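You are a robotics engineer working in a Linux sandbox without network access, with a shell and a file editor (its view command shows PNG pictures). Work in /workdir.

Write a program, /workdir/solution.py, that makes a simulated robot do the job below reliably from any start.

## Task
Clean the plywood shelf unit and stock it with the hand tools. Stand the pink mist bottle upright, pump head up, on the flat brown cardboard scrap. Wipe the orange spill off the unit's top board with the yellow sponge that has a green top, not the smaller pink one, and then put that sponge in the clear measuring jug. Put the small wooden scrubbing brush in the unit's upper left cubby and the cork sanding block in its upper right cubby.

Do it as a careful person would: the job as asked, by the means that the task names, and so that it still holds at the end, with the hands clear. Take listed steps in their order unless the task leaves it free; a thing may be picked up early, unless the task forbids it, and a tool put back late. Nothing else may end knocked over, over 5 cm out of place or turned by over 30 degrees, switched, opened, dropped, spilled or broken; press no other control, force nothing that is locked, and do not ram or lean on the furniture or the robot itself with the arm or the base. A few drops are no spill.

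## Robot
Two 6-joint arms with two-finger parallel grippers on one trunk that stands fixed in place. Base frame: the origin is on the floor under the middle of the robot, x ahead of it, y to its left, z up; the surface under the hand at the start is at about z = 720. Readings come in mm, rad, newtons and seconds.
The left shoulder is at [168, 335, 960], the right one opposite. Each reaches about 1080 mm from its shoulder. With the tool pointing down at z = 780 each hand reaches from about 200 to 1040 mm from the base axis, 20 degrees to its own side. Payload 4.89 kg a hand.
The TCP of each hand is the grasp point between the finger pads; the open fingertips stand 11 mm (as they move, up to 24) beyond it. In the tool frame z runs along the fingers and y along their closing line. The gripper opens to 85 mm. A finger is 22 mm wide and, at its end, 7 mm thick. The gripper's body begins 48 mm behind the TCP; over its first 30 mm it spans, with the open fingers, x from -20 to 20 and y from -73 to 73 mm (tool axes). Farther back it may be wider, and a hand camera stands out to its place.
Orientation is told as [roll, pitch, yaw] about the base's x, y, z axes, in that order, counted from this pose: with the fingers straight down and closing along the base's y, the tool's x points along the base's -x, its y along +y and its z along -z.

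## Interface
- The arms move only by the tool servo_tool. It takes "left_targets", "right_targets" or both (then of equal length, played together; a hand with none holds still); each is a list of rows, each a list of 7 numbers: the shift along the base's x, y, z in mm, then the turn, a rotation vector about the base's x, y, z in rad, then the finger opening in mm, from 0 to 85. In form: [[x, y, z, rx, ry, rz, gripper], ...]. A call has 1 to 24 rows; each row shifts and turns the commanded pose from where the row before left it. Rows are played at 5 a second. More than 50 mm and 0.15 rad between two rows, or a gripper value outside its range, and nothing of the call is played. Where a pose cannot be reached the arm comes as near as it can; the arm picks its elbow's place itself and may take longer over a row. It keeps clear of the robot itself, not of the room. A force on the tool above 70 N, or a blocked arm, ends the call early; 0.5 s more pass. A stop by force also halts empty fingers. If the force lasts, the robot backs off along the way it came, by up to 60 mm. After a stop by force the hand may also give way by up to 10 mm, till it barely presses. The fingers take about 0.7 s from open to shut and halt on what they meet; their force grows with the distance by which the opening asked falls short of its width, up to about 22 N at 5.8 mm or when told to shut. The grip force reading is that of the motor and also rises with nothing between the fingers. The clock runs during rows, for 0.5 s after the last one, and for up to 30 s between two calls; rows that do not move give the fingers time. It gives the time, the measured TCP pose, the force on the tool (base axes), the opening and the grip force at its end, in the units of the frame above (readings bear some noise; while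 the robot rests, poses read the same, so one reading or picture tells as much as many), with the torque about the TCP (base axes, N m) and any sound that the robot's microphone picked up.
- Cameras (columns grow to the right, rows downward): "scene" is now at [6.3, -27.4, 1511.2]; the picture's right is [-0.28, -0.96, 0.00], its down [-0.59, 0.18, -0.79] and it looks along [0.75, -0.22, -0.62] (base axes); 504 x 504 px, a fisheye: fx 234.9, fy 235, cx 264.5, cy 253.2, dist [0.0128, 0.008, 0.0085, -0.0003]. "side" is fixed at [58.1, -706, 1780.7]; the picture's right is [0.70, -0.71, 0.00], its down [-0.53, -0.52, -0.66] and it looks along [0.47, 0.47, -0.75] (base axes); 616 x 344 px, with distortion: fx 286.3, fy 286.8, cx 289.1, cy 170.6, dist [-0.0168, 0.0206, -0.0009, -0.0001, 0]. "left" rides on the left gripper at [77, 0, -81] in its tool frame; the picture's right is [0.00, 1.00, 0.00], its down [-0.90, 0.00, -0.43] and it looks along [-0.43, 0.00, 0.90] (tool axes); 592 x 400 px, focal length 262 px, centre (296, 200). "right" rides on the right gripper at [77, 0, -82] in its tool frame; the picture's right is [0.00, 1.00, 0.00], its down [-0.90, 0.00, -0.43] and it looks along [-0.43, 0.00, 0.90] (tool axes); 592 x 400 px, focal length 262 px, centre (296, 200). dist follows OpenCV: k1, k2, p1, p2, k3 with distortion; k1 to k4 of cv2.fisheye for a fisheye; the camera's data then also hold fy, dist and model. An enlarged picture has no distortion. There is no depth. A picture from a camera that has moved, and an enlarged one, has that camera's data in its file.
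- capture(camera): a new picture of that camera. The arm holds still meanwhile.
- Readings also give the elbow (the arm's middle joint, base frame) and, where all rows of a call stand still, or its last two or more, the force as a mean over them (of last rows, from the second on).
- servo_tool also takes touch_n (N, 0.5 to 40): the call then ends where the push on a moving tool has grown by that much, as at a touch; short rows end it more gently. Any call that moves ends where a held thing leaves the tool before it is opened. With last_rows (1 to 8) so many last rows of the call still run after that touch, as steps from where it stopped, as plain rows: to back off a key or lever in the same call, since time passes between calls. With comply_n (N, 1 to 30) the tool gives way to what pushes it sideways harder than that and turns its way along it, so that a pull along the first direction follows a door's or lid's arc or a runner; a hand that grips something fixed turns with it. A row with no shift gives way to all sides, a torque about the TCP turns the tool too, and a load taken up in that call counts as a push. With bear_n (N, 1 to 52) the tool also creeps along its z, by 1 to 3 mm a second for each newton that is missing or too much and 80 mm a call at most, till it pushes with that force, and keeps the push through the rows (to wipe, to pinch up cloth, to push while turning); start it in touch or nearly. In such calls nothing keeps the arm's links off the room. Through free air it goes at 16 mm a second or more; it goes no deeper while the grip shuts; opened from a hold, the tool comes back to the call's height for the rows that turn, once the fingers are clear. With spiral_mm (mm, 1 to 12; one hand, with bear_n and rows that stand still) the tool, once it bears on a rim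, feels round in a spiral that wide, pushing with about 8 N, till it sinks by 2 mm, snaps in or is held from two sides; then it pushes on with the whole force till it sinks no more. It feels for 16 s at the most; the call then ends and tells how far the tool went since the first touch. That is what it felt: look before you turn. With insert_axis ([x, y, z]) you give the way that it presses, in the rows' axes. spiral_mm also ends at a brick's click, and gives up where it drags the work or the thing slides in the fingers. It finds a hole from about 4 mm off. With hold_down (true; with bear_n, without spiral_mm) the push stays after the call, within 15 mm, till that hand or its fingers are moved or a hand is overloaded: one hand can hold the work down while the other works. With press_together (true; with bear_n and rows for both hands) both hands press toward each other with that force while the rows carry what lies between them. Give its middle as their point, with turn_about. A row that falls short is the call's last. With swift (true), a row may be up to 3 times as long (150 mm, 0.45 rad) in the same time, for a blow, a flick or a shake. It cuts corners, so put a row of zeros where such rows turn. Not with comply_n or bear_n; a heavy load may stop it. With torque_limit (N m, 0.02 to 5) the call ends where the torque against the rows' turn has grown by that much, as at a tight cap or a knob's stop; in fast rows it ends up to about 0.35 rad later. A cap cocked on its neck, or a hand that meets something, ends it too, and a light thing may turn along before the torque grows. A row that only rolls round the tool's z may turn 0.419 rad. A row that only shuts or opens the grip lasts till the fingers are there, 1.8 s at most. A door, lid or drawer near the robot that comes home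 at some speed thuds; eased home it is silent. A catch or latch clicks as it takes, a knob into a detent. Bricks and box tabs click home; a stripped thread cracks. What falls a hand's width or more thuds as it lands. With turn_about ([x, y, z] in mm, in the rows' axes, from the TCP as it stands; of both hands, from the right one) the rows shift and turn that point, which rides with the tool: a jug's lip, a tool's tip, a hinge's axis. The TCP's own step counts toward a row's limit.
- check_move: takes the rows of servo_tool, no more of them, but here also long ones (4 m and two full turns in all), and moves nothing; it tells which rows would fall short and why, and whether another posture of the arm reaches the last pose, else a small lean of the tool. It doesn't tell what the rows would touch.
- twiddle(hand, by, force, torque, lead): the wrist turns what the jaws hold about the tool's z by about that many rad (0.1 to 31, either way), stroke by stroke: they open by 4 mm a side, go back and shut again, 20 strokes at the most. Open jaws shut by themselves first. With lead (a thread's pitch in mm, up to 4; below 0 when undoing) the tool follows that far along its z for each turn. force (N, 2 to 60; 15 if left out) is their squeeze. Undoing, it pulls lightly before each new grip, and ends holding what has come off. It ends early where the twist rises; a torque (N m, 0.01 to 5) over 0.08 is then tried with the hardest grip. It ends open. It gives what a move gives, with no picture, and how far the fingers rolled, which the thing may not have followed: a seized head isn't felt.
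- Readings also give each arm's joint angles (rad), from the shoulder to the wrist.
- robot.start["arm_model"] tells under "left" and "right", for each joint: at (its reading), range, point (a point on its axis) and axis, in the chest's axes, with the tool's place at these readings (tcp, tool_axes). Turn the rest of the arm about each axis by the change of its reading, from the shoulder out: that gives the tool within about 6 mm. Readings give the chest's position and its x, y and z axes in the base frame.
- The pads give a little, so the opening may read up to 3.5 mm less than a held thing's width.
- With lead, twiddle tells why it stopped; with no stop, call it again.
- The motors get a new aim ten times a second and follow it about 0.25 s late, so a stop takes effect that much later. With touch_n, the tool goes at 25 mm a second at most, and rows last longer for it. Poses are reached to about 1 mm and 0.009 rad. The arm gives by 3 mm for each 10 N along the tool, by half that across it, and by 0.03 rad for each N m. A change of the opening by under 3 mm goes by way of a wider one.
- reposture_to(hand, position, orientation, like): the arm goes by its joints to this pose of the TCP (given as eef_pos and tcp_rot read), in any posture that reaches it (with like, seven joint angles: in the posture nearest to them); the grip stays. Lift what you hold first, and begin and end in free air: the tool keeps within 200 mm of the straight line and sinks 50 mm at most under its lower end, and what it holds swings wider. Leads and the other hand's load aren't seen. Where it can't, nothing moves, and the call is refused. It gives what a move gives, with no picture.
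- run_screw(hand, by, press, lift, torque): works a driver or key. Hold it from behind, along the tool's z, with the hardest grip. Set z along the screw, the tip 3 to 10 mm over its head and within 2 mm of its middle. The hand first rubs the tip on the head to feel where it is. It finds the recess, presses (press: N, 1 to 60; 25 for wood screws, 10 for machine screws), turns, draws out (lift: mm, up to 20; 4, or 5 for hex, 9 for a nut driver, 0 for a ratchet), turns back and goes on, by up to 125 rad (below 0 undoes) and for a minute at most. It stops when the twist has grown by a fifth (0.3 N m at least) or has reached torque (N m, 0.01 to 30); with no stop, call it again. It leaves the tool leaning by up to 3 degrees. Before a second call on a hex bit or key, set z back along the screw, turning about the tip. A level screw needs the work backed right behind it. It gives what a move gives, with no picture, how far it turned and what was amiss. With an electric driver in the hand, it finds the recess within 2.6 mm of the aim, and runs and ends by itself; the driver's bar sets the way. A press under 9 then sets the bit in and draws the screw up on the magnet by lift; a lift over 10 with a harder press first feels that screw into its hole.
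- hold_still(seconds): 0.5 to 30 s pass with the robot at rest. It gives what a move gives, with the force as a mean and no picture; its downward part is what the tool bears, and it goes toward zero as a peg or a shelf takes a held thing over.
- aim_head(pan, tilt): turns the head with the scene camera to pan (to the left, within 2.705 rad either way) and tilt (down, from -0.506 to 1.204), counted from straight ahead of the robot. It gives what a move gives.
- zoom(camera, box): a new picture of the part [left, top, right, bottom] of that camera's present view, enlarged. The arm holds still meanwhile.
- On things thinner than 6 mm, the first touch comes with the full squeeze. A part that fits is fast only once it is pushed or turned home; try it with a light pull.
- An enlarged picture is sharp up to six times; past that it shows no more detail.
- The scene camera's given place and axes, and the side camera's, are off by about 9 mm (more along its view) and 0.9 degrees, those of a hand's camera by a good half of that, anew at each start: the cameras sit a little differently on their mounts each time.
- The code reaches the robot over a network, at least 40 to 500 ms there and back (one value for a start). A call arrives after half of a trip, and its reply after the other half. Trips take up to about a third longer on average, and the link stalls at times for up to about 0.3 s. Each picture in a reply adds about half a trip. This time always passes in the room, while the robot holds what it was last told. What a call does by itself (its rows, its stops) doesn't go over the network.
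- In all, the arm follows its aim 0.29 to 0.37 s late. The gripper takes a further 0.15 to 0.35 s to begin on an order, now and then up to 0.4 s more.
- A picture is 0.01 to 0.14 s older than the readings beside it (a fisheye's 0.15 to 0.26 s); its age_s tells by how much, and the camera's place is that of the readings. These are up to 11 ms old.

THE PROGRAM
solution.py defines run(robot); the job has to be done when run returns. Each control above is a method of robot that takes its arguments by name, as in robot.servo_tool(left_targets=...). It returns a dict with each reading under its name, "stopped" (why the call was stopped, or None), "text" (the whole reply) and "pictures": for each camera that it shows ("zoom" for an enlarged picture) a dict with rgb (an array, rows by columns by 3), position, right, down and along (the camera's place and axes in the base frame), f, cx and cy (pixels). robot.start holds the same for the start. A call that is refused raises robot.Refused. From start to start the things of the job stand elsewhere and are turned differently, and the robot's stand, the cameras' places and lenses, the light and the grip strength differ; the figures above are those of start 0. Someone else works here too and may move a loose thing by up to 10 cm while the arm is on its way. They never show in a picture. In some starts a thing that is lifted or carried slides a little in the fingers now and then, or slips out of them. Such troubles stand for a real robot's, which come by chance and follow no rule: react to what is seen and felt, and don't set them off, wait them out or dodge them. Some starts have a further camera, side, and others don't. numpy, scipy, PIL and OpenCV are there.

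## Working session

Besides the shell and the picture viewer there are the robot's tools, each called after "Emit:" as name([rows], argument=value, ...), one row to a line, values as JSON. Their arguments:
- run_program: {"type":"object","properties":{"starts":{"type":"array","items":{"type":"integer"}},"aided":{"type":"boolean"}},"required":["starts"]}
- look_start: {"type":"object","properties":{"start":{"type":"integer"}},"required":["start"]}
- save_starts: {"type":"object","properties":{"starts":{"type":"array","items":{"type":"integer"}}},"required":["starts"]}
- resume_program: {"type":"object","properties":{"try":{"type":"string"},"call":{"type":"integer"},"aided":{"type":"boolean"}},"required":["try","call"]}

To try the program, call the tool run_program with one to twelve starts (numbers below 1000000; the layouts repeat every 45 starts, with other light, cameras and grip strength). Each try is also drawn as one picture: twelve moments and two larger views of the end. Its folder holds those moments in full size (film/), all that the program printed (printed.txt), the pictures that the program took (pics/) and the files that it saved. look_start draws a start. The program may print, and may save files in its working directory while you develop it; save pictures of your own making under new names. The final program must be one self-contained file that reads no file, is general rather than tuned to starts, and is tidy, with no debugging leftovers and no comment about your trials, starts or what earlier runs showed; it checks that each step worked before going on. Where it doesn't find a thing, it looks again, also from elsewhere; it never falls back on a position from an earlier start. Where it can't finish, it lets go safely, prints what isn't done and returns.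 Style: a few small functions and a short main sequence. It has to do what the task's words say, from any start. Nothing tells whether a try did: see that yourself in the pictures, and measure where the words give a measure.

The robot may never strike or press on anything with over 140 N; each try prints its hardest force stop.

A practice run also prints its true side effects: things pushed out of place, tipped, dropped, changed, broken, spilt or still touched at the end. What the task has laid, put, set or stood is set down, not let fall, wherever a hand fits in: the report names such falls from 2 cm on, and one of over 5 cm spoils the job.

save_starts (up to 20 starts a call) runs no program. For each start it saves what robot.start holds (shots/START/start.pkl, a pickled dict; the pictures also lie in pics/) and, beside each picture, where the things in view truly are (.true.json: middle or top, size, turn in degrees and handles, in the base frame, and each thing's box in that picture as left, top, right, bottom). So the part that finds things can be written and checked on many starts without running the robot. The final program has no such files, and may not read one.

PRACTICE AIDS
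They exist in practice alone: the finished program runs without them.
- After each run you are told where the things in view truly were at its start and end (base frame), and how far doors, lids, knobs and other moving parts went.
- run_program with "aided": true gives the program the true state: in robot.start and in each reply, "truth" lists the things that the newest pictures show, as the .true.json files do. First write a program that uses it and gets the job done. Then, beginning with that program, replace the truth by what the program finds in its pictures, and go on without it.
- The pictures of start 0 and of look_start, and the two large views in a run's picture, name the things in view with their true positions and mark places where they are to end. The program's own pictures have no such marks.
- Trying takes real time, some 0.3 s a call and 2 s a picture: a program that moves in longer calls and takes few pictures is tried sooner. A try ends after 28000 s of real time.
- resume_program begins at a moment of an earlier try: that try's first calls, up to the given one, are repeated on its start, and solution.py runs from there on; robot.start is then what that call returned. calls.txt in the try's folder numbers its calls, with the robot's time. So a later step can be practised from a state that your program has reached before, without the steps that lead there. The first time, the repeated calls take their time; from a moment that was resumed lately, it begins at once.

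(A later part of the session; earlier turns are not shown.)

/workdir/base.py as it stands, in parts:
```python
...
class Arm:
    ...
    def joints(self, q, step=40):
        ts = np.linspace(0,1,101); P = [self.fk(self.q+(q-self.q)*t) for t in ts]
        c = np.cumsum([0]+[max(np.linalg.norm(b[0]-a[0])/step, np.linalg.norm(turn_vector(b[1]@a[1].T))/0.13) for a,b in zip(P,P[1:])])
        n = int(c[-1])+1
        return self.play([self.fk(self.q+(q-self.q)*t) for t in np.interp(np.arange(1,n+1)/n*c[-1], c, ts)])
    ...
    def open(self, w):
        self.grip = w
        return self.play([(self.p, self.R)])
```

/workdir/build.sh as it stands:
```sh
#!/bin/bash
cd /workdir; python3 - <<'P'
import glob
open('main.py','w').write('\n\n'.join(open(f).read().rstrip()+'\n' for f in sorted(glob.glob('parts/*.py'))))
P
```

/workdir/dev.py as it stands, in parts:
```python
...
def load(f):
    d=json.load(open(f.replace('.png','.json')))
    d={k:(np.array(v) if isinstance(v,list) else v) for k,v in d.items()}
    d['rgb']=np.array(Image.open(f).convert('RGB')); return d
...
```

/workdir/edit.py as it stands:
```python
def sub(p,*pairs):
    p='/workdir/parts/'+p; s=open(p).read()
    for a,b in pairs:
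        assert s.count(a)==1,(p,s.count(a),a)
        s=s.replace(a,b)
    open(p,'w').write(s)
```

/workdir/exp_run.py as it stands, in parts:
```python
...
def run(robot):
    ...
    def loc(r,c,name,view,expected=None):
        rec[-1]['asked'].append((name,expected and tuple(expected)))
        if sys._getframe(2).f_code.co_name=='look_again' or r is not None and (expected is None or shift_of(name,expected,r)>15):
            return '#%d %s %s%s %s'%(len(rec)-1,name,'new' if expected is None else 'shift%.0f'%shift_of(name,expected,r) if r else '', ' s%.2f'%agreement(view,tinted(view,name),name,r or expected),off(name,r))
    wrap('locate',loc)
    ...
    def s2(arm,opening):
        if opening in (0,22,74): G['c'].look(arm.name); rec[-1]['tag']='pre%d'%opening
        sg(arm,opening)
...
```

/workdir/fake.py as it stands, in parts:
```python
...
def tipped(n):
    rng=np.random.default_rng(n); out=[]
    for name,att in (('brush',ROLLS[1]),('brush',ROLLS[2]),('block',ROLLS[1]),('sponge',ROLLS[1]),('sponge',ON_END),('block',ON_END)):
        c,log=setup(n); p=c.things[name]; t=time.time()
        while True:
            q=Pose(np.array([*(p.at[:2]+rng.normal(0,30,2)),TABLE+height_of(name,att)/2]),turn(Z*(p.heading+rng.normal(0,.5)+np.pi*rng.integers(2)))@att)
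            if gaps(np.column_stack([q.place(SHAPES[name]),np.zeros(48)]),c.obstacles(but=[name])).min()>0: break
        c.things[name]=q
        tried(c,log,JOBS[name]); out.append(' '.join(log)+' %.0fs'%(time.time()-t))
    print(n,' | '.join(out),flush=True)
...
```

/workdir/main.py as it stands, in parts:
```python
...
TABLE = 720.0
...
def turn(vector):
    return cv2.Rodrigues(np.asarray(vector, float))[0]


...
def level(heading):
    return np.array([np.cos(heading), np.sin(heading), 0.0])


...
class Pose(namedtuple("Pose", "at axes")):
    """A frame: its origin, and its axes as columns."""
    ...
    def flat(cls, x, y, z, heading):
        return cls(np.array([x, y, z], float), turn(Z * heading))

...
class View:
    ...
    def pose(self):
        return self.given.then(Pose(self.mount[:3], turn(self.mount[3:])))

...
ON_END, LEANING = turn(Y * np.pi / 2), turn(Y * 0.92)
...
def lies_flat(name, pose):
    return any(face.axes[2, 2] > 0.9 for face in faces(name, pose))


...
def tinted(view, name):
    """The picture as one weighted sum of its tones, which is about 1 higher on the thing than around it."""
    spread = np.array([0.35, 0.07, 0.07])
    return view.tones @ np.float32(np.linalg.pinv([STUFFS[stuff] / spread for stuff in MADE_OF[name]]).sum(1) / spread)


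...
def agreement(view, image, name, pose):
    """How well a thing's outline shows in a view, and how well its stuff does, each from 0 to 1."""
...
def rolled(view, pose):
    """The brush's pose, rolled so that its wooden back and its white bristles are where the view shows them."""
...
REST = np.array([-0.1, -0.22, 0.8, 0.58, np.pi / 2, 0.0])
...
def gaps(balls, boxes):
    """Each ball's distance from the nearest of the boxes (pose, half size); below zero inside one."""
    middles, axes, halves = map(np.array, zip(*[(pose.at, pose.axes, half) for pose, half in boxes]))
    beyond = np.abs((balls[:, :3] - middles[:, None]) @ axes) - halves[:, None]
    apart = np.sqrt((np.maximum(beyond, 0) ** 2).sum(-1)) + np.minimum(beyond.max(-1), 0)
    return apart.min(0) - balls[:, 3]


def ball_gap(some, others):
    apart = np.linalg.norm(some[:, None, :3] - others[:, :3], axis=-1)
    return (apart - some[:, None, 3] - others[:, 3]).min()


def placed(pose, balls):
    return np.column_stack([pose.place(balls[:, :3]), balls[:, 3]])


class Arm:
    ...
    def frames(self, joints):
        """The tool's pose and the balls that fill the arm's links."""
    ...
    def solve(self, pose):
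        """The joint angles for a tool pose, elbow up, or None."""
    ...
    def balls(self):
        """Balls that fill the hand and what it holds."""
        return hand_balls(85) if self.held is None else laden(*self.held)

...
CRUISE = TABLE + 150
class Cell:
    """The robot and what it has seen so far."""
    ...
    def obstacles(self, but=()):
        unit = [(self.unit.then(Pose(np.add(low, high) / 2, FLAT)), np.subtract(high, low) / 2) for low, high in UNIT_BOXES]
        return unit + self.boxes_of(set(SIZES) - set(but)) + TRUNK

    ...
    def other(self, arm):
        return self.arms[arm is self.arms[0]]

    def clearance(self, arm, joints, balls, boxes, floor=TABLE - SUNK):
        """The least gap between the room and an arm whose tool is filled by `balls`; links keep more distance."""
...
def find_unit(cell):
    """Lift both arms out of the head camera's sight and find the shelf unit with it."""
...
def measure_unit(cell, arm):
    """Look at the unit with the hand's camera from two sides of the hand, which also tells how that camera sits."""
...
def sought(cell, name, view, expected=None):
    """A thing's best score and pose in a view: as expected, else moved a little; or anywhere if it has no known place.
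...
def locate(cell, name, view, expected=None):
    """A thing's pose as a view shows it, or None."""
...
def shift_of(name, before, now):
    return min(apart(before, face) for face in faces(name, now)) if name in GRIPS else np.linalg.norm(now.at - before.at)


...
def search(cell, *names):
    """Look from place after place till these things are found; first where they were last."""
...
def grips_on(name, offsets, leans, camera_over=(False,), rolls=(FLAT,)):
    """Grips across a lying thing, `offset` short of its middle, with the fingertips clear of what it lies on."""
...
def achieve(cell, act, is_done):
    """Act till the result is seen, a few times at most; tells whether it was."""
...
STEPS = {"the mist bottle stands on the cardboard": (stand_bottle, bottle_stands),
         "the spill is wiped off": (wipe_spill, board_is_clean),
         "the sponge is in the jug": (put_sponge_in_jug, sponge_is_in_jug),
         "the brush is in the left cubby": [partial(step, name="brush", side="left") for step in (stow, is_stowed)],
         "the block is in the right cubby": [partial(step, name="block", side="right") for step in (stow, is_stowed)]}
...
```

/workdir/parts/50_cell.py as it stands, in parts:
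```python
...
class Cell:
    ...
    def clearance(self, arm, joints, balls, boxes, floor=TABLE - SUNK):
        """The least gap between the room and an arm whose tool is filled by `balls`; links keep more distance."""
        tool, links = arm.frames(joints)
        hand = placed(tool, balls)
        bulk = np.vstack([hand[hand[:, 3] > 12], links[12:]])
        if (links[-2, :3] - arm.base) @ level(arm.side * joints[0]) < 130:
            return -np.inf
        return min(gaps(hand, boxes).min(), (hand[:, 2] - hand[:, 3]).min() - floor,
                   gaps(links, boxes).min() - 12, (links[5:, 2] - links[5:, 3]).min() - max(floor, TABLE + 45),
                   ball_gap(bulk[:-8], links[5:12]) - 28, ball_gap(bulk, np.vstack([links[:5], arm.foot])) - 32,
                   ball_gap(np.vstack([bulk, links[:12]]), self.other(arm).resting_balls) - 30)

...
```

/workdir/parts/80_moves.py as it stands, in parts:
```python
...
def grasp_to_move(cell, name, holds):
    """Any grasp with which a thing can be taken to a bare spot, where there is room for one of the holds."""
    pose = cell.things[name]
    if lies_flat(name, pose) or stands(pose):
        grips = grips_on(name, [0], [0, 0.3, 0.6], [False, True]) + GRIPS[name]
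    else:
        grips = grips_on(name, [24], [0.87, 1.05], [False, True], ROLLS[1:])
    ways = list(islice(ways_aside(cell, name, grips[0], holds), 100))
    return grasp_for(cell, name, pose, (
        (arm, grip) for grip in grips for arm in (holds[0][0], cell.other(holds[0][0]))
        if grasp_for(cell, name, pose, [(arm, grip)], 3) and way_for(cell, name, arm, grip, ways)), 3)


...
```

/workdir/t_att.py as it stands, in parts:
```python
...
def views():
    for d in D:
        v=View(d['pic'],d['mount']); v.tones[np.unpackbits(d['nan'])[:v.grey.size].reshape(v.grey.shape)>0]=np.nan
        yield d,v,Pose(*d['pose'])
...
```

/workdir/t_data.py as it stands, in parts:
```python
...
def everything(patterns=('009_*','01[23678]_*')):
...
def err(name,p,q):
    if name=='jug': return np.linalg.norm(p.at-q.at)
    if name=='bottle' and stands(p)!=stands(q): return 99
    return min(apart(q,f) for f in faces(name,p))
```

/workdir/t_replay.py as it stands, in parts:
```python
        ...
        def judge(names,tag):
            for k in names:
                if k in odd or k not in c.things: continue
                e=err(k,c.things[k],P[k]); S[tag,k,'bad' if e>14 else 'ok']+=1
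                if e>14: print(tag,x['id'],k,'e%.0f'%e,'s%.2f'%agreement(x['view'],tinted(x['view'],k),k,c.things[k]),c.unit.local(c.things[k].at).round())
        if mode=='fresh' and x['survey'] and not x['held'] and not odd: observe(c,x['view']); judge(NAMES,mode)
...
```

```bash
cd /workdir && sed -i "s/c,log=setup(n); p=c.things\[name\]; t=time.time()/c,log=setup(n); p=c.things[name]; t=time.time(); c.things['bottle']=Pose(c.things['cardboard'].at+Z*52,ON_END)/" fake.py && OMP_NUM_THREADS=1 timeout 560 python -W ignore fake.py tip > /tmp/f2.txt 2>&1; sed 's/toppled/T/g; s/up12//g; s/bru://g; s/blo://g; s/spo://g' /tmp/f2.txt; tail -14 /tmp/f1.txt
```

```text
0 l50 T r50  7s | l50 T l50  7s | r50o T r49  4s | r50 T r49o 3s | r41 1s | r41o  1s
1 l50o T l50  5s | l50 T l50  5s | r50o T l49  5s | l50o T r49o 2s | r41 1s | r41o  1s
2 l50 !!the left arm has no free way 4s | l50 T l50  3s | r50o T r49  3s | r50 T r49o 4s | r41 1s | r41o  1s
3 !!no hand has room to take the brush 2s | r50 T r50  4s | !!no hand has room to take the block 1s | r50 T r49o 5s | !!no hand has room to take the sponge 2s | r41o  1s
4 r50 T r50  3s | r50 T r50  3s | r50 T r0 r49  4s | r50 T r49o 2s | r73o r49o 2s | r41o  1s
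5 l50 T l50  3s | l50 T l50  3s | l50 T l49  3s | l50 T l49o 2s | l27 0s | l41o  1s
6 !!no hand has room to take the brush 2s | l50 T l50  4s | l50o T l49  5s | r50 T r0 l49o 4s | r41 0s | r41o  1s
7 !!no hand has room to take the brush 1s | !!no hand has room to take the brush 2s | l50 T l49  3s | l50 T l49o 3s | l41 0s | l41o  1s
8 !!no hand has room to take the brush 1s | l50 T l50  3s | r50o T r0 l49  5s | !!no hand has room to take the sponge 2s | r41 1s | r41o  1s
9 l50 T l50  4s | l50 T l0 l50  7s | l50 T l49  4s | r50 T r49o 4s | r41 1s | l41o  1s
10 l50 T r50  4s | l50 T l50  6s | r50 T l49  5s | r50o T r49o 4s | r41 1s | r41o  1s
11 l50o T l0 l50  5s | r50o T l50  4s | l50o T l49  3s | r50 T r0 l49o 5s | l41 1s | l41o  1s
12 r50 T l50  5s | !!no hand has room to take the brush 2s | l50 T l49  4s | r50o T r49o 3s | r41 1s | r41o  1s
13 !!no hand has room to take the brush 2s | l50o T l50  4s | l50 T l49  3s | l50 T l0 l49o 6s | l41 1s | l41o  1s
14 !!no hand has room to take the brush 3s | l50 T l50  6s | r50 T l49  4s | r50 T l49o 4s | r41 1s | r41o  1s
15 l50o T l50  3s | l50o T l50  3s | !!no hand has room to take the block 1s | l50 T l49o 6s | l41 0s | l41o  2s
16 l50 T l50  3s | l50 T l50  3s | l50 T l49  2s | l50 T l49o 3s | l41 0s | l41o  1s
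17 l50 T r50  5s | l50 T l50  4s | r50 T r0 l49  6s | !!no hand has room to take the sponge 2s | l41 0s | r41o  1s
18 l50 T l50  4s | l50 T l50  5s | l50 T l49  4s | r50 T r49o 3s | r41 1s | r41o  1s
19 l50 T l50  3s | l50 T l50  4s | r50o T r0 l49  6s | !!no hand has room to take the sponge 1s | r41 0s | l41o  1s
20 l50o T l50  3s | l50 T l50  3s | l50o T l49  2s | !!no hand has room to take the sponge 1s | l41 0s | l41o  1s
21 l50o T l50  6s | l50 T l50  4s | l50 T l49  3s | !!no hand has room to take the sponge 1s | r41 0s | l41o  1s
22 !!no hand has room to take the brush 2s | l50 T l50  5s | l50o T l49  3s | r50 T l49o 3s | r41 1s | l41o  1s
23 l50o T l50  4s | l50o T l50  4s | r50 T l49  3s | l50 T r49o 3s | r41 0s | l41o  1s
24 l50o T r50  3s | r50o T r50  3s | l50 T l49  2s | r50 T l49o 1s | r41 0s | r41o  1s
25 r50o T r50  3s | r50o T l0 r50  6s | !!no hand has room to take the block 1s | l50 T l49o 4s | r41 1s | l41o  2s
26 l50 T r50  4s | l50 T l50  3s | r50 T l49  3s | !!no hand has room to take the sponge 1s | r41 1s | r41o  4s
27 l50o T l50  4s | r50 T l50  5s | l50 T l49  4s | !!no hand has room to take the sponge 3s | l41 0s | l41o  1s
28 !!no hand has room to take the brush 2s | !!no hand has room to take the brush 2s | l50 T l49  3s | !!no hand has room to take the sponge 2s | l41 0s | l41o  1s
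29 !!no hand has room to take the brush 1s | !!no hand has room to take the brush 1s | l50 T r49  3s | !!no hand has room to take the sponge 1s | r41 0s | l41o  1s
16 5s bot:l69 bot:l60 spo:l49o bru:l50 up12 blo:l49 up12
17 12s bot:l69 bot:l60 spo:l0 spo:r54o bru:l50 up12 blo:r49 up12
18 10s bot:l69 bot:l60 spo:r54o bru:l0 bru:r50 up12 blo:r49 up12
19 8s bot:l69 bot:l60 spo:l49o bru:l50 up12 blo:r0 blo:l49 up12
20 4s bot:l69 bot:l60 spo:l49o bru:l50 up12 blo:l49 up12
21 4s bot:l69 bot:l60 spo:l49o bru:l50 up12 blo:l49 up12
22 8s bot:l69 bot:l60 spo:l49o bru:l17 bru:l50 up12 blo:l49 up12
23 10s bot:l69 bot:l60 spo:l0 spo:l49o bru:l0 bru:l50 up12 blo:l0 blo:l49 up12
24 8s bot:l69 bot:l60 spo:r49o bru:l0 bru:r50 up12 blo:l49 up12
25 19s bot:l69 bot:l60 spo:r0 spo:l54o spo:l49o bru:l0 bru:r50 up12 blo:r0 blo:l49 up12
26 7s bot:l69 bot:l60 spo:l49o bru:l50 up12 blo:l49 up12
27 12s bot:l69 bot:l60 spo:l0 spo:l49o bru:l0 bru:l50 up12 blo:l0 blo:l49 up12
28 8s bot:l69 bot:l60 spo:l49o bru:l0 bru:l50 up12 blo:l0 blo:l49 up12
29 10s bot:l69 bot:l60 spo:l0 spo:l49o bru:l0 bru:l50 up12 blo:l49 up12
```

```bash
cd /workdir && python - <<'E'
from edit import sub
sub('80_moves.py',('grips_on(name, [24], [0.87, 1.05], [False, True], ROLLS[1:])','grips_on(name, [24], [0.87, 1.05, 0.6, 0.35], [False, True], ROLLS[1:])'))
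E
./build.sh; cat > /tmp/t8.py <<'E'
import sys; sys.path.insert(0,'/workdir')
import fake
from fake import *
t0=Cell.travel
def tr(c,arm,goal):
    try: t0(c,arm,goal)
    except Trouble:
        j=arm.solve(goal); print(arm.joints.round(2),j.round(2),[round(c.clearance(arm,q,arm.balls(),c.obstacles(),CRUISE)) for q in (arm.joints,j)],[round(c.clearance(arm,q,arm.balls(),c.obstacles())) for q in (arm.joints,j)]); raise
Cell.travel=tr
tipped(2)
E
OMP_NUM_THREADS=1 python -W ignore /tmp/t8.py &  OMP_NUM_THREADS=1 timeout 560 python -W ignore fake.py tip 3 6 7 8 12 13 14 15 17 19 20 21 22 25 26 27 28 29 > /tmp/f2.txt 2>&1; sed 's/toppled/T/g; s/up12//g; s/bru://g; s/blo://g; s/spo://g' /tmp/f2.txt
```

```text
2 bru:l34 toppled bru:r50 up12 4s | bru:l50 toppled bru:l50 up12 3s | blo:r34 toppled blo:r49 up12 3s | spo:r50 toppled spo:r49o 4s | spo:r41 1s | blo:r41o up12 1s
3 !!no hand has room to take the brush 2s | r50 T r50  3s | r20o T r49  3s | r50 T r49o 5s | !!no hand has room to take the sponge 2s | r41o  1s
6 r34 T l50  5s | l50 T l50  3s | r34 T l49  5s | r50 T r0 l49o 3s | r41 0s | r41o  1s
7 l34 T l50  3s | !!no hand has room to take the brush 2s | l50 T l49  3s | l50 T l49o 2s | l41 0s | l41o  1s
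8 !!no hand has room to take the brush 2s | l50 T l50  3s | r50o T r0 l49  4s | r34 T r0 r49o 5s | r41 1s | r41o  1s
12 r50 T l50  3s | !!no hand has room to take the brush 2s | l50 T l49  3s | r50o T r49o 2s | r41 0s | r41o  1s
13 l20 T l50  3s | l50o T l50  3s | l50 T l49  2s | l50 T l0 l49o 5s | l41 0s | l41o  1s
14 l20 T l0 r50  6s | l50 T l50  5s | r50 T l49  4s | r50 T l49o 3s | r41 1s | r41o  1s
15 l34 T l50  2s | l50o T l50  3s | l34 T l0 l49  3s | l34 T l49o 2s | l41 0s | l41o  1s
17 l50 T r50  3s | l50 T l50  3s | r50 T r0 l49  4s | l34 T r49o 2s | l41 0s | r41o  1s
19 l50 T l50  3s | l50 T l50  3s | r34 T r0 l49  4s | r34 T l49o 6s | r41 0s | l41o  1s
20 l50o T l50  2s | l50 T l50  2s | l50o T l49  2s | l34 T l49o 2s | l41 0s | l41o  1s
21 l50o T l50  4s | l50 T l50  3s | l50 T l49  2s | r34 T r0 l49o 3s | r41 0s | l41o  1s
22 l20 T l0 l50  5s | l50 T l50  4s | l50o T l49  2s | r50 T l49o 2s | r41 1s | l41o  1s
25 l34 T l50  3s | r50o T l0 r50  5s | r34 T l49  2s | l50 T l49o 3s | r41 1s | l41o  1s
26 l50 T r50  4s | l50 T l50  4s | r50 T l49  3s | r34 T l49o 2s | r41 1s | r41o  3s
27 l50o T l50  3s | r50 T l50  3s | l34 T l49  3s | !!no hand has room to take the sponge 3s | l41 0s | l41o  1s
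28 l34 T l0 l50  5s | !!no hand has room to take the brush 1s | l50 T l49  2s | l34 T l49o 3s | l41 0s | l41o  1s
29 l34 T l50  3s | !!no hand has room to take the brush 2s | l50 T r49  3s | r34 T l49o 4s | r41 0s | l41o  1s
```

```bash
cd /workdir && cat >> /tmp/t8.py <<'E'
E
sed -i 's/^tipped(2)/g0=main.grips_on\nmain.grips_on=lambda n,o,l,*a:g0(n,o,l[:2] if len(l)==4 else l,*a)\ntipped(2)/' /tmp/t8.py; OMP_NUM_THREADS=1 python -W ignore /tmp/t8.py; python - <<'E'
import pickle,numpy as np
s=pickle.load(open('/workdir/shots/0/start.pkl','rb')); print(np.array(s['arm_model']['left']['range']).round(2).tolist())
E
```

```text
[0.82 0.69 1.38 1.81 2.41 1.92] [ 0.7   0.46  1.94  3.01  2.3  -1.51] [9, 15] [9, 15]
2 bru:l50 !!the left arm has no free way 4s | bru:l50 toppled bru:l50 up12 4s | blo:r50o toppled blo:r49 up12 3s | spo:r50 toppled spo:r49o 4s | spo:r41 1s | blo:r41o up12 1s
[[-2.97, 2.97], [-1.66, 1.95], [0.0, 0.0], [0.03, 2.86], [-1.15, 4.76], [-2.97, 2.97], [-3.05, 3.05]]
```

```bash
cd /workdir && cat > /tmp/t8.py <<'E'
import sys; sys.path.insert(0,'/workdir')
import fake
from fake import *
t0=Cell.travel
def terms(self,arm,joints,floor=CRUISE):
    balls,boxes=arm.balls(),self.obstacles()
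    tool, links = arm.frames(joints); hand = placed(tool, balls); bulk = np.vstack([hand[hand[:, 3] > 12], links[12:]])
    return np.round([gaps(hand, boxes).min(), (hand[:, 2] - hand[:, 3]).min() - floor,
                   gaps(links, boxes).min() - 12, (links[5:, 2] - links[5:, 3]).min() - max(floor, TABLE + 45),
                   ball_gap(bulk[:-8], links[5:12]) - 28, ball_gap(bulk, np.vstack([links[:5], arm.foot])) - 32,
                   ball_gap(np.vstack([bulk, links[:12]]), self.other(arm).resting_balls) - 30])
def tr(c,arm,goal):
    try: t0(c,arm,goal)
    except Trouble:
        j=arm.solve(goal); j0=arm.joints
        for a,b in ((j0,j),(j0,REST),(REST,j)):
            for t in np.linspace(0,1,9): print(terms(c,arm,a+(b-a)*t))
            print()
        raise
Cell.travel=tr
g0=main.grips_on
main.grips_on=lambda n,o,l,*a:g0(n,o,l[:2] if len(l)==4 else l,*a)
tipped(2)
E
OMP_NUM_THREADS=1 python -W ignore /tmp/t8.py
```

```text
[141.  20.  40. 155.   9. 229. 224.]
[136.  16.  44. 160.  19. 230. 229.]
[133.  12.  48. 165.  20. 232. 234.]
[134.  11.  52. 161.  21. 234. 239.]
[140.  12.  57. 154.  22. 237. 245.]
[149.  14.  62. 146.   0. 232. 250.]
[157.  18.  67. 138. -11. 227. 255.]
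[163.  24.  72. 130.  -7. 223. 260.]
[174.  32.  77. 123.  15. 218. 266.]

[141.  20.  40. 155.   9. 229. 224.]
[231.  94.  69. 254.  23. 228. 243.]
[244. 169.  86. 353.  31. 228. 234.]
[267. 243.  86. 441.  38. 229. 255.]
[296. 314.  86. 455.  42. 230. 298.]
[358. 379.  86. 464.  46. 232. 350.]
[354. 438.  86. 467.  51. 231. 390.]
[312. 488.  86. 465.  55. 204. 403.]
[270. 528.  86. 457.  59. 182. 393.]

[270. 528.  86. 457.  59. 182. 393.]
[347. 489.  86. 463.  55. 227. 402.]
[383. 435.  86. 466.  52. 230. 400.]
[286. 371.  86. 467.  48. 228. 366.]
[225. 300.  86. 464.  36. 229. 332.]
[204. 226.  86. 395.  24. 232. 295.]
[219. 154.  86. 298.  15. 237. 276.]
[240.  88.  86. 206.  12. 228. 281.]
[174.  32.  77. 123.  15. 218. 266.]

2 bru:l50 !!the left arm has no free way 4s | bru:l50 toppled bru:l50 up12 3s | blo:r50o toppled blo:r49 up12 3s | spo:r50 toppled spo:r49o 3s | spo:r41 0s | blo:r41o up12 1s
```

```bash
cd /workdir && python - <<'E'
from edit import sub
sub('50_cell.py',
('''        return min(gaps(hand, boxes).min(),''','''        own = min(ball_gap(bulk[:-8], links[5:12]) - 30, ball_gap(bulk, np.vstack([links[:5], arm.foot])) - 34)
        return min(3 * own, gaps(hand, boxes).min(),'''),
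('''                   ball_gap(bulk[:-8], links[5:12]) - 28, ball_gap(bulk, np.vstack([links[:5], arm.foot])) - 32,
''',''))
E
./build.sh; OMP_NUM_THREADS=1 python -W ignore /tmp/t8.py | tail -1
sed -i "s/'s%.2f'%agreement(x\['view'\],tinted(x\['view'\],k),k,c.things\[k\])/'s%.2f %.2f'%agreement(x['view'],tinted(x['view'],k),k,c.things[k])/" t_replay.py
sed -i "s/' s%.2f'%agreement(/' s%.2f,%.1f'%agreement(/; s/if opening in (0,22,74)/if opening in (0,11,22,74)/" exp_run.py
(OMP_NUM_THREADS=1 timeout 570 python -W ignore t_replay.py known '020*' '021*' > /tmp/r1.txt 2>&1 &); OMP_NUM_THREADS=1 timeout 570 python -W ignore t_replay.py known '022*' > /tmp/r2.txt 2>&1; cat /tmp/r1.txt /tmp/r2.txt
```

```text
2 bru:l50 toppled bru:r50 up12 5s | bru:l50 toppled bru:l50 up12 4s | blo:r50o toppled blo:r49 up12 3s | spo:r50 toppled spo:r49o 2s | spo:r41 0s | blo:r41o up12 1s
Traceback (most recent call last):
  File "/workdir/t_replay.py", line 20, in <module>
    if mode=='known': c.things=dict(P); observe(c,x['view']); judge(NAMES,mode)
                                                              ~~~~~^^^^^^^^^^^^
  File "/workdir/t_replay.py", line 17, in judge
    e=err(k,c.things[k],P[k]); S[tag,k,'bad' if e>14 else 'ok']+=1
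  File "/workdir/t_data.py", line 38, in err
    return min(apart(q,f) for f in faces(name,p))
                                   ~~~~~^^^^^^^^
  File "/workdir/main.py", line 311, in faces
    return [Pose(pose.at, pose.axes @ axes) for axes in SYMMETRIES[name]]
                                                        ~~~~~~~~~~^^^^^^
KeyError: 'cardboard'
```

```bash
cd /workdir && pkill -f t_replay; sed -i "s/for f in faces(name,p))/for f in faces('brush' if name=='cardboard' else name,p))/" t_data.py
(OMP_NUM_THREADS=1 timeout 570 python -W ignore t_replay.py known '020*' '021*' > /tmp/r1.txt 2>&1 &); OMP_NUM_THREADS=1 timeout 570 python -W ignore t_replay.py known '022*' > /tmp/r2.txt 2>&1; sleep 20; cat /tmp/r1.txt /tmp/r2.txt
```

```text
known 022/46:19 bottle e23 s0.95 1.00 [-189. -140.  738.]
known 022/46:20 bottle e21 s0.98 1.00 [-189. -138.  738.]
[(('known', 'block', 'ok'), 298), (('known', 'bottle', 'bad'), 2), (('known', 'bottle', 'ok'), 295), (('known', 'brush', 'ok'), 252), (('known', 'cardboard', 'ok'), 306), (('known', 'jug', 'ok'), 306), (('known', 'sponge', 'ok'), 140)] 306 0.19s/view
```

```bash
cd /workdir && sleep 60; cat /tmp/r1.txt; grep -n "bottle" runs/022_start46/log.txt | head -30 | cut -c1-150
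```

```text
[(('known', 'block', 'ok'), 476), (('known', 'bottle', 'ok'), 411), (('known', 'brush', 'ok'), 374), (('known', 'cardboard', 'ok'), 476), (('known', 'jug', 'ok'), 476), (('known', 'sponge', 'ok'), 254)] 476 0.18s/view
6: 41  85s locate #6 bottle new s0.81 err[0, 0, 0] 0deg tilt90
7: 46  97s locate #7 bottle shift1 s0.87 err[1, 0, 0] 0deg tilt90
8: 48 102s locate #8 bottle shift1 s0.72 err[2, 0, 0] 0deg tilt90
9: 51 111s grasp bottle left lean69 -> True 35mm 26N
10: 52 113s    INHAND bottle [-3, 0, -1] tilt+0 z966
11: 58 127s locate #10 bottle shift3 s0.92 err[1, 0, 1] 0deg tilt90
12: 63 138s locate #11 bottle shift1 s0.89 err[2, -1, 1] 0deg tilt90
13: 65 143s locate #12 bottle shift1 s0.84 err[2, -1, 1] 0deg tilt90
14: 68 152s grasp bottle left lean60 -> True 36mm 26N
15: 69 156s    INHAND bottle [-1, 0, 1] tilt+0 z1084
16: 71 160s    INHAND bottle [111, 99, -307] tilt+23 z737
19: 77 169s locate #14 bottle new s0.81 err[6, -1, 0] 11deg tilt90
20: 81 177s locate #15 bottle shift4 s0.90 err[4, 0, 0] 9deg tilt90
21: 83 182s locate #16 bottle shift2 s0.91 err[3, 0, 0] 8deg tilt90
22: 86 192s grasp bottle left lean0 -> True 35mm 26N
23: 87 196s    INHAND bottle [-3, 0, 0] tilt+0 z927
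24: 89 202s    INHAND bottle [-5, 0, -7] tilt+6 z907
26: 99 229s locate #19 bottle shift1 s0.96 err[-1, -4, 1] 24deg tilt90
27:101 236s locate #20 bottle shift2 s0.98 err[0, -3, 1] 24deg tilt90
28:104 245s grasp bottle left lean60o -> True 36mm 25N
29:105 250s    INHAND bottle [-2, 0, 0] tilt+0 z908
32:116 280s locate #23 bottle shift2 s0.86 err[1, 0, -4] 0deg tilt0
33:116 280s achieve stand_bottle True
76:254 673s locate #51 bottle shift1 s0.87 err[1, 1, -4] 0deg tilt0
77:254 673s achieve stand_bottle True
```

```bash
cd /workdir && cat > t_moved.py <<'E'
"""the thing is expected 20-100 mm from where it is"""
from t_data import *
import sys, collections
rng=np.random.default_rng(1); S=collections.Counter()
class K(Cell):
    def __init__(s,x): s.unit=x['unit']; s.things={}; s.last_places={}; s.x=x
    def holds(s,name): return False
for pat in sys.argv[1:]:
  for d in sorted(glob.glob('runs/'+pat)):
    for x in everything([d[5:]]):
        name,exp=x['asked'][0]; P=x['poses']
        if exp is None or name not in P or x.get('tag') or P[name].at[2]>900: continue
        for k in range(4):
            c=K(x); c.things={o:p for o,p in P.items() if o!=name}; c.last_places={name:0}; p=P[name]
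            e=Pose(p.at+rng.uniform(15,100)*level(rng.uniform(0,7)),turn(Z*rng.normal(0,.2))@p.axes)
            f=locate(c,name,x['view'],e); r='none' if f is None else 'ok' if err(name,f,p)<12 else 'bad'
            S[name,r]+=1
            if r=='bad': print(x['id'],name,'moved%.0f err%.0f shift%.0f'%(np.linalg.norm(e.at-p.at),err(name,f,p),shift_of(name,e,f)),'%.2f %.2f'%agreement(x['view'],tinted(x['view'],name),name,f),'true %.2f %.2f'%agreement(x['view'],tinted(x['view'],name),name,p))
print(sorted(S.items()))
E
cat > /tmp/t9.py <<'E'
import sys; sys.path.insert(0,'/workdir')
from t_att import *
class K(Cell):
    def __init__(s,u): s.unit=u; s.things={}; s.last_places={'brush':0}
n=0
for d,v,p in views():
    c=K(Pose(*d['unit'])); f=locate(c,'brush',v); n+=1
    def s(f): return 'none' if f is None else 'tilt%.0f e%.0f'%(np.degrees(np.arccos(np.clip(f.axes[2,2],-1,1))),np.linalg.norm(f.at-p.at))
    g=locate(c,'brush',v,f if d['tilt']>20 and f else p)
    if d['tilt']>20 or any(q is not None and (not lies_flat('brush',q) or np.linalg.norm(q.at-p.at)>8) for q in (f,g)) or g is None: print(d['id'],d['tilt'],'far%.0f'%np.linalg.norm(p.at-v.pose.at),s(f),'|',s(g))
print(n)
E
(OMP_NUM_THREADS=1 timeout 570 python -W ignore /tmp/t9.py > /tmp/r1.txt 2>&1 &); OMP_NUM_THREADS=1 timeout 570 python -W ignore t_moved.py '021*' '022*' > /tmp/r2.txt 2>&1; cat /tmp/r1.txt /tmp/r2.txt
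```

```text
022/46:19 bottle moved29 err23 shift45 0.95 1.00 true 0.31 1.00
022/46:19 bottle moved45 err23 shift54 0.95 1.00 true 0.31 1.00
022/46:19 bottle moved90 err23 shift115 0.95 1.00 true 0.31 1.00
022/46:19 bottle moved100 err23 shift116 0.95 1.00 true 0.31 1.00
022/46:20 bottle moved41 err21 shift51 0.98 1.00 true 0.26 1.00
022/46:20 bottle moved79 err21 shift99 0.98 1.00 true 0.26 1.00
022/46:20 bottle moved80 err21 shift113 0.98 1.00 true 0.26 1.00
022/46:20 bottle moved91 err21 shift103 0.98 1.00 true 0.26 1.00
022/47:15 bottle moved15 err18 shift4 0.61 1.00 true 0.78 1.00
022/47:20 bottle moved73 err13 shift79 0.88 1.00 true 0.78 1.00
022/47:20 bottle moved44 err13 shift45 0.88 1.00 true 0.78 1.00
022/47:20 bottle moved29 err13 shift30 0.88 1.00 true 0.78 1.00
022/47:20 bottle moved25 err13 shift55 0.88 1.00 true 0.78 1.00
022/48:33 bottle moved79 err13 shift74 0.87 1.00 true 0.90 1.00
022/48:33 bottle moved72 err15 shift95 0.86 1.00 true 0.90 1.00
022/50:15 bottle moved25 err20 shift47 0.92 1.00 true 0.91 1.00
022/52:22 bottle moved74 err20 shift89 0.92 1.00 true 0.92 1.00
022/54:15 bottle moved51 err12 shift63 0.85 1.00 true 0.84 1.00
[(('block', 'none'), 164), (('block', 'ok'), 264), (('bottle', 'bad'), 18), (('bottle', 'none'), 160), (('bottle', 'ok'), 122), (('brush', 'none'), 16), (('brush', 'ok'), 148), (('cardboard', 'none'), 5), (('cardboard', 'ok'), 67), (('jug', 'none'), 10), (('jug', 'ok'), 6), (('sponge', 'ok'), 184)]
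```

```bash
cd /workdir && sleep 30; cat /tmp/r1.txt
```

```text
020/45:16 0 far408 none | none
020/45:76 90 far511 tilt90 e1 | tilt90 e1
020/45:77 90 far303 tilt90 e1 | tilt90 e1
020/45:78 90 far203 none | none
020/45:80 90 far249 tilt90 e14 | tilt90 e14
020/45:81 90 far262 tilt90 e15 | tilt90 e15
020/45:82 90 far694 none | none
020/45:84 90 far252 tilt90 e14 | tilt90 e14
020/45:87 90 far335 none | none
020/45:90 90 far517 tilt90 e15 | tilt90 e15
020/45:114 90 far328 none | none
020/45:172 90 far282 tilt90 e13 | tilt90 e13
020/56:33 0 far486 none | none
020/56:93 0 far679 none | none
021/49:26 0 far343 none | none
022/46:46 0 far569 none | none
022/46:47 0 far523 none | none
022/48:54 0 far346 none | none
022/50:31 0 far692 none | none
022/50:34 0 far342 none | none
022/52:37 180 far534 tilt180 e1 | tilt180 e1
022/52:38 180 far324 none | none
022/52:39 180 far522 tilt180 e1 | tilt180 e1
022/52:41 180 far522 tilt180 e1 | tilt180 e1
022/52:44 180 far321 none | none
216
```

```bash
cd /workdir && cat > /tmp/t9.py <<'E'
import sys; sys.path.insert(0,'/workdir')
from t_att import *
class K(Cell):
    def __init__(s,u): s.unit=u; s.things={}; s.last_places={'brush':0}
last=None
for d,v,p in views():
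    if d['tilt']<20: continue
    c=K(Pose(*d['unit']))
    def s(f): return 'none' if f is None else 'tilt%.0f e%.0f'%(np.degrees(np.arccos(np.clip(f.axes[2,2],-1,1))),np.linalg.norm(f.at-p.at))
    if last is None or np.linalg.norm(last.at-p.at)>30: last=locate(c,'brush',v); print('new')
    g=locate(c,'brush',v,last)
    print(d['id'],d['tilt'],'far%.0f'%np.linalg.norm(p.at-v.pose.at),s(g),'%.2f'%sought(c,'brush',v,last)[0])
E
OMP_NUM_THREADS=1 python -W ignore /tmp/t9.py; cat runs/022_start52/calls.txt | sed -n '160,168p' | cut -c1-150;  cat runs/020_start45/calls.txt | sed -n '388,394p' | cut -c1-150
```

```text
new
020/45:76 90 far511 tilt90 e1 0.95
020/45:77 90 far303 tilt90 e2 1.15
020/45:78 90 far203 tilt90 e2 0.96
new
020/45:80 90 far249 tilt90 e14 1.19
020/45:81 90 far262 tilt90 e15 1.19
020/45:82 90 far694 tilt90 e3 1.16
020/45:84 90 far252 tilt90 e14 1.19
020/45:87 90 far335 tilt90 e2 0.81
020/45:90 90 far517 tilt90 e15 1.19
020/45:114 90 far328 tilt90 e2 0.81
020/45:172 90 far282 tilt90 e14 1.05
new
022/52:37 180 far534 tilt180 e1 1.20
022/52:38 180 far324 tilt180 e1 1.11
022/52:39 180 far522 tilt180 e1 1.20
022/52:41 180 far522 tilt180 e1 1.20
022/52:44 180 far321 tilt180 e1 1.09
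160 360.5 s servo_tool
161 360.6 s capture
162 365.8 s servo_tool
163 365.9 s capture
164 368.2 s servo_tool
165 370.8 s servo_tool
166 372.1 s servo_tool
167 374.4 s servo_tool
168 378.2 s servo_tool
388 992.0 s servo_tool
389 992.3 s capture
390 998.5 s servo_tool
391 1001.0 s servo_tool
392 1004.4 s servo_tool
393 1005.9 s servo_tool
394 1007.4 s servo_tool
```

```bash
cd /workdir && cat > exp_part.py <<'E'
import sys; sys.path.insert(0,'/workdir')
import main, exp_run
from main import *
def short(robot):
    cell=main.Cell(robot); find_unit(cell)
    for arm in cell.arms: measure_unit(cell,arm)
    search(cell,'jug','block','cardboard','bottle')
    cell.last_places['brush']=(-330,200,TABLE)
    main.achieve(cell,*STEPS["the brush is in the left cubby"])
main.run=short
run=exp_run.run
E
cp exp_part.py solution.py; sed -n '168,173p' runs/022_start52/calls.txt
```

```text
168 378.2 s servo_tool
169 379.5 s servo_tool
170 379.7 s check_move
171 382.2 s servo_tool
172 382.3 s capture
173 383.4 s check_move
```

Emit:
resume_program(try="022_start52", call=171, aided=true)

```text
start 52: the program ran to its end; ended at 499 s after 65 calls; force stops 0; side effects: small brush tipped; small scrubbing brush was let fall 4 cm into its place; picture: runs/023_start52/film.png
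truly, at the start (base frame, mm): mist bottle middle [769.0, 631.0, 966.0], turned -91.0 degrees; cardboard scrap middle [285.0, 911.0, 722.0], turned 161.0 degrees; sponge middle [459.0, 256.0, 736.0]; measuring jug middle [258.0, 52.0, 792.0], turned 32.0 degrees; small scrubbing brush middle [375.0, 629.0, 737.0], turned -1.0 degrees; upper left cubby top [840.0, 587.0, 949.0], turned -90.0 degrees; sanding block middle [453.0, 439.0, 735.0], turned -31.0 degrees; upper right cubby top [840.0, 384.0, 949.0], turned -90.0 degrees
truly, at the end (base frame, mm): mist bottle middle [285.0, 914.0, 778.0], turned 155.0 degrees; cardboard scrap middle [285.0, 911.0, 722.0], turned 161.0 degrees; sponge middle [241.0, 50.0, 771.0]; measuring jug middle [258.0, 52.0, 792.0], turned 32.0 degrees; small scrubbing brush middle [394.0, 694.0, 737.0], turned -17.0 degrees; upper left cubby top [840.0, 587.0, 949.0], turned -90.0 degrees; sanding block middle [453.0, 439.0, 735.0], turned -31.0 degrees; upper right cubby top [840.0, 384.0, 949.0], turned -90.0 degrees
truly, parts that move: mist button slides from 0 (shut) to 5 (open) mm: -0 at the start, -0 to -0 on the way, -0 at the end; plywood drawer slides from 0 (shut) to 190 (open) mm: 0 at the start, 0 to 0 on the way, 0 at the end; spray cleaner trigger turns from 0 (shut) to 20 (open) degrees: -0 at the start, -0 to -0 on the way, -0 at the end
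 "/workdir/exp_run.py", line 79, in run
    try: main.run(robot)
         ~~~~~~~~^^^^^^^
  File "solution.py", line 7, in short
    search(cell,'jug','block','cardboard','bottle')
    ~~~~~~^^^^^^^^^^^^^^^^^^^^^^^^^^^^^^^^^^^^^^^^^
  File "/workdir/main.py", line 926, in search
    raise Trouble(f"the {' and the '.join(missing)} wasn't found")
main.Trouble: the jug and the cardboard wasn't found
```

```bash
cd /workdir && ls runs | tail -3
cat > exp_part.py <<'E'
import sys; sys.path.insert(0,'/workdir')
import main, exp_run
from main import *
def short(robot):
    cell=main.Cell(robot); find_unit(cell)
    for arm in cell.arms: measure_unit(cell,arm)
    cell.things.update(jug=Pose.flat(245,44,792,.56),bottle=Pose(np.array([285,914,775.]),ON_END))
    cell.last_places['brush']=(-330,200,TABLE)
    search(cell,'brush','block')
    main.achieve(cell,*STEPS["the brush is in the left cubby"])
main.run=short
run=exp_run.run
E
cp exp_part.py solution.py; ./build.sh; python -c "import main"
```

```text
022_start55
022_start57
023_start52
```

Emit:
resume_program(try="022_start52", call=171, aided=true)

```text
start 52: the program ran to its end; ended at 547 s after 76 calls; force stops 0; side effects: small brush tipped; picture: runs/024_start52/film.png
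truly, at the start (base frame, mm): mist bottle middle [769.0, 631.0, 966.0], turned -91.0 degrees; cardboard scrap middle [285.0, 911.0, 722.0], turned 161.0 degrees; sponge middle [459.0, 256.0, 736.0]; measuring jug middle [258.0, 52.0, 792.0], turned 32.0 degrees; small scrubbing brush middle [375.0, 629.0, 737.0], turned -1.0 degrees; upper left cubby top [840.0, 587.0, 949.0], turned -90.0 degrees; sanding block middle [453.0, 439.0, 735.0], turned -31.0 degrees; upper right cubby top [840.0, 384.0, 949.0], turned -90.0 degrees
truly, at the end (base frame, mm): mist bottle middle [285.0, 914.0, 778.0], turned 155.0 degrees; cardboard scrap middle [285.0, 911.0, 722.0], turned 161.0 degrees; sponge middle [241.0, 50.0, 771.0]; measuring jug middle [258.0, 52.0, 792.0], turned 32.0 degrees; small scrubbing brush middle [373.0, 450.0, 737.0], turned -77.0 degrees; upper left cubby top [840.0, 587.0, 949.0], turned -90.0 degrees; sanding block middle [464.0, 440.0, 735.0], turned -32.0 degrees; upper right cubby top [840.0, 384.0, 949.0], turned -90.0 degrees
truly, parts that move: mist button slides from 0 (shut) to 5 (open) mm: -0 at the start, -0 to -0 on the way, -0 at the end
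63 Trouble: lifting the brush: stopped in row 11 (left hand): the held thing left the tool; the commanded pose is now the measured one
70 Trouble: no hand has room to take the brush
72 Trouble: no hand has room to take the brush
74 Trouble: no hand has room to take the brush
```

```bash
cd /workdir && cut -c1-170 runs/024_start52/log.txt
```

```text
 30 435s locate #4 block new s1.00,1.0 err[1, 1, 0] 1deg tilt0
 30 435s locate #4 brush new s1.00,1.0 err[-1, 1, 0] -1deg tilt180
 34 443s locate #5 brush shift2 s0.92,1.0 err[0, 0, 0] 0deg tilt180
 36 449s locate #6 brush shift1 s0.85,0.9 err[0, 0, 0] 0deg tilt180
 39 456s grasp brush left lean130o -> True 36mm 19N
 40 460s    INHAND brush [0, 0, 1] tilt-1 z910
 46 484s touch_down after 24mm 36mm
 52 496s locate #9 brush new s1.00,1.0 err[0, 0, 0] 0deg tilt0
 57 507s locate #10 brush shift1 s0.96,1.0 err[-1, 0, 0] 0deg tilt0
 59 513s locate #11 brush shift0 s0.97,1.0 err[0, 0, 0] 0deg tilt0
 62 520s grasp brush left lean50 -> True 36mm 20N
 63 523s    TRUTH block [453.0, 439.0, 735.0] -> [464.0, 440.0, 735.0] 0
 63 523s    INHAND brush [-10, -61, -102] tilt+180 z737
 63 523s     stopped in row 11 (left hand): the held thing left the tool; the commanded pose is now the measured one 
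 63 523s PRINT Trouble: lifting the brush: stopped in row 11 (left hand): the held thing left the tool; the commanded pose is now the measured one
 70 535s locate #13 brush new s0.74,0.9 err[-2, 2, 0] 0deg tilt180
 70 535s PRINT Trouble: no hand has room to take the brush
 72 539s PRINT Trouble: no hand has room to take the brush
 74 543s PRINT Trouble: no hand has room to take the brush
 76 547s achieve brush False
```

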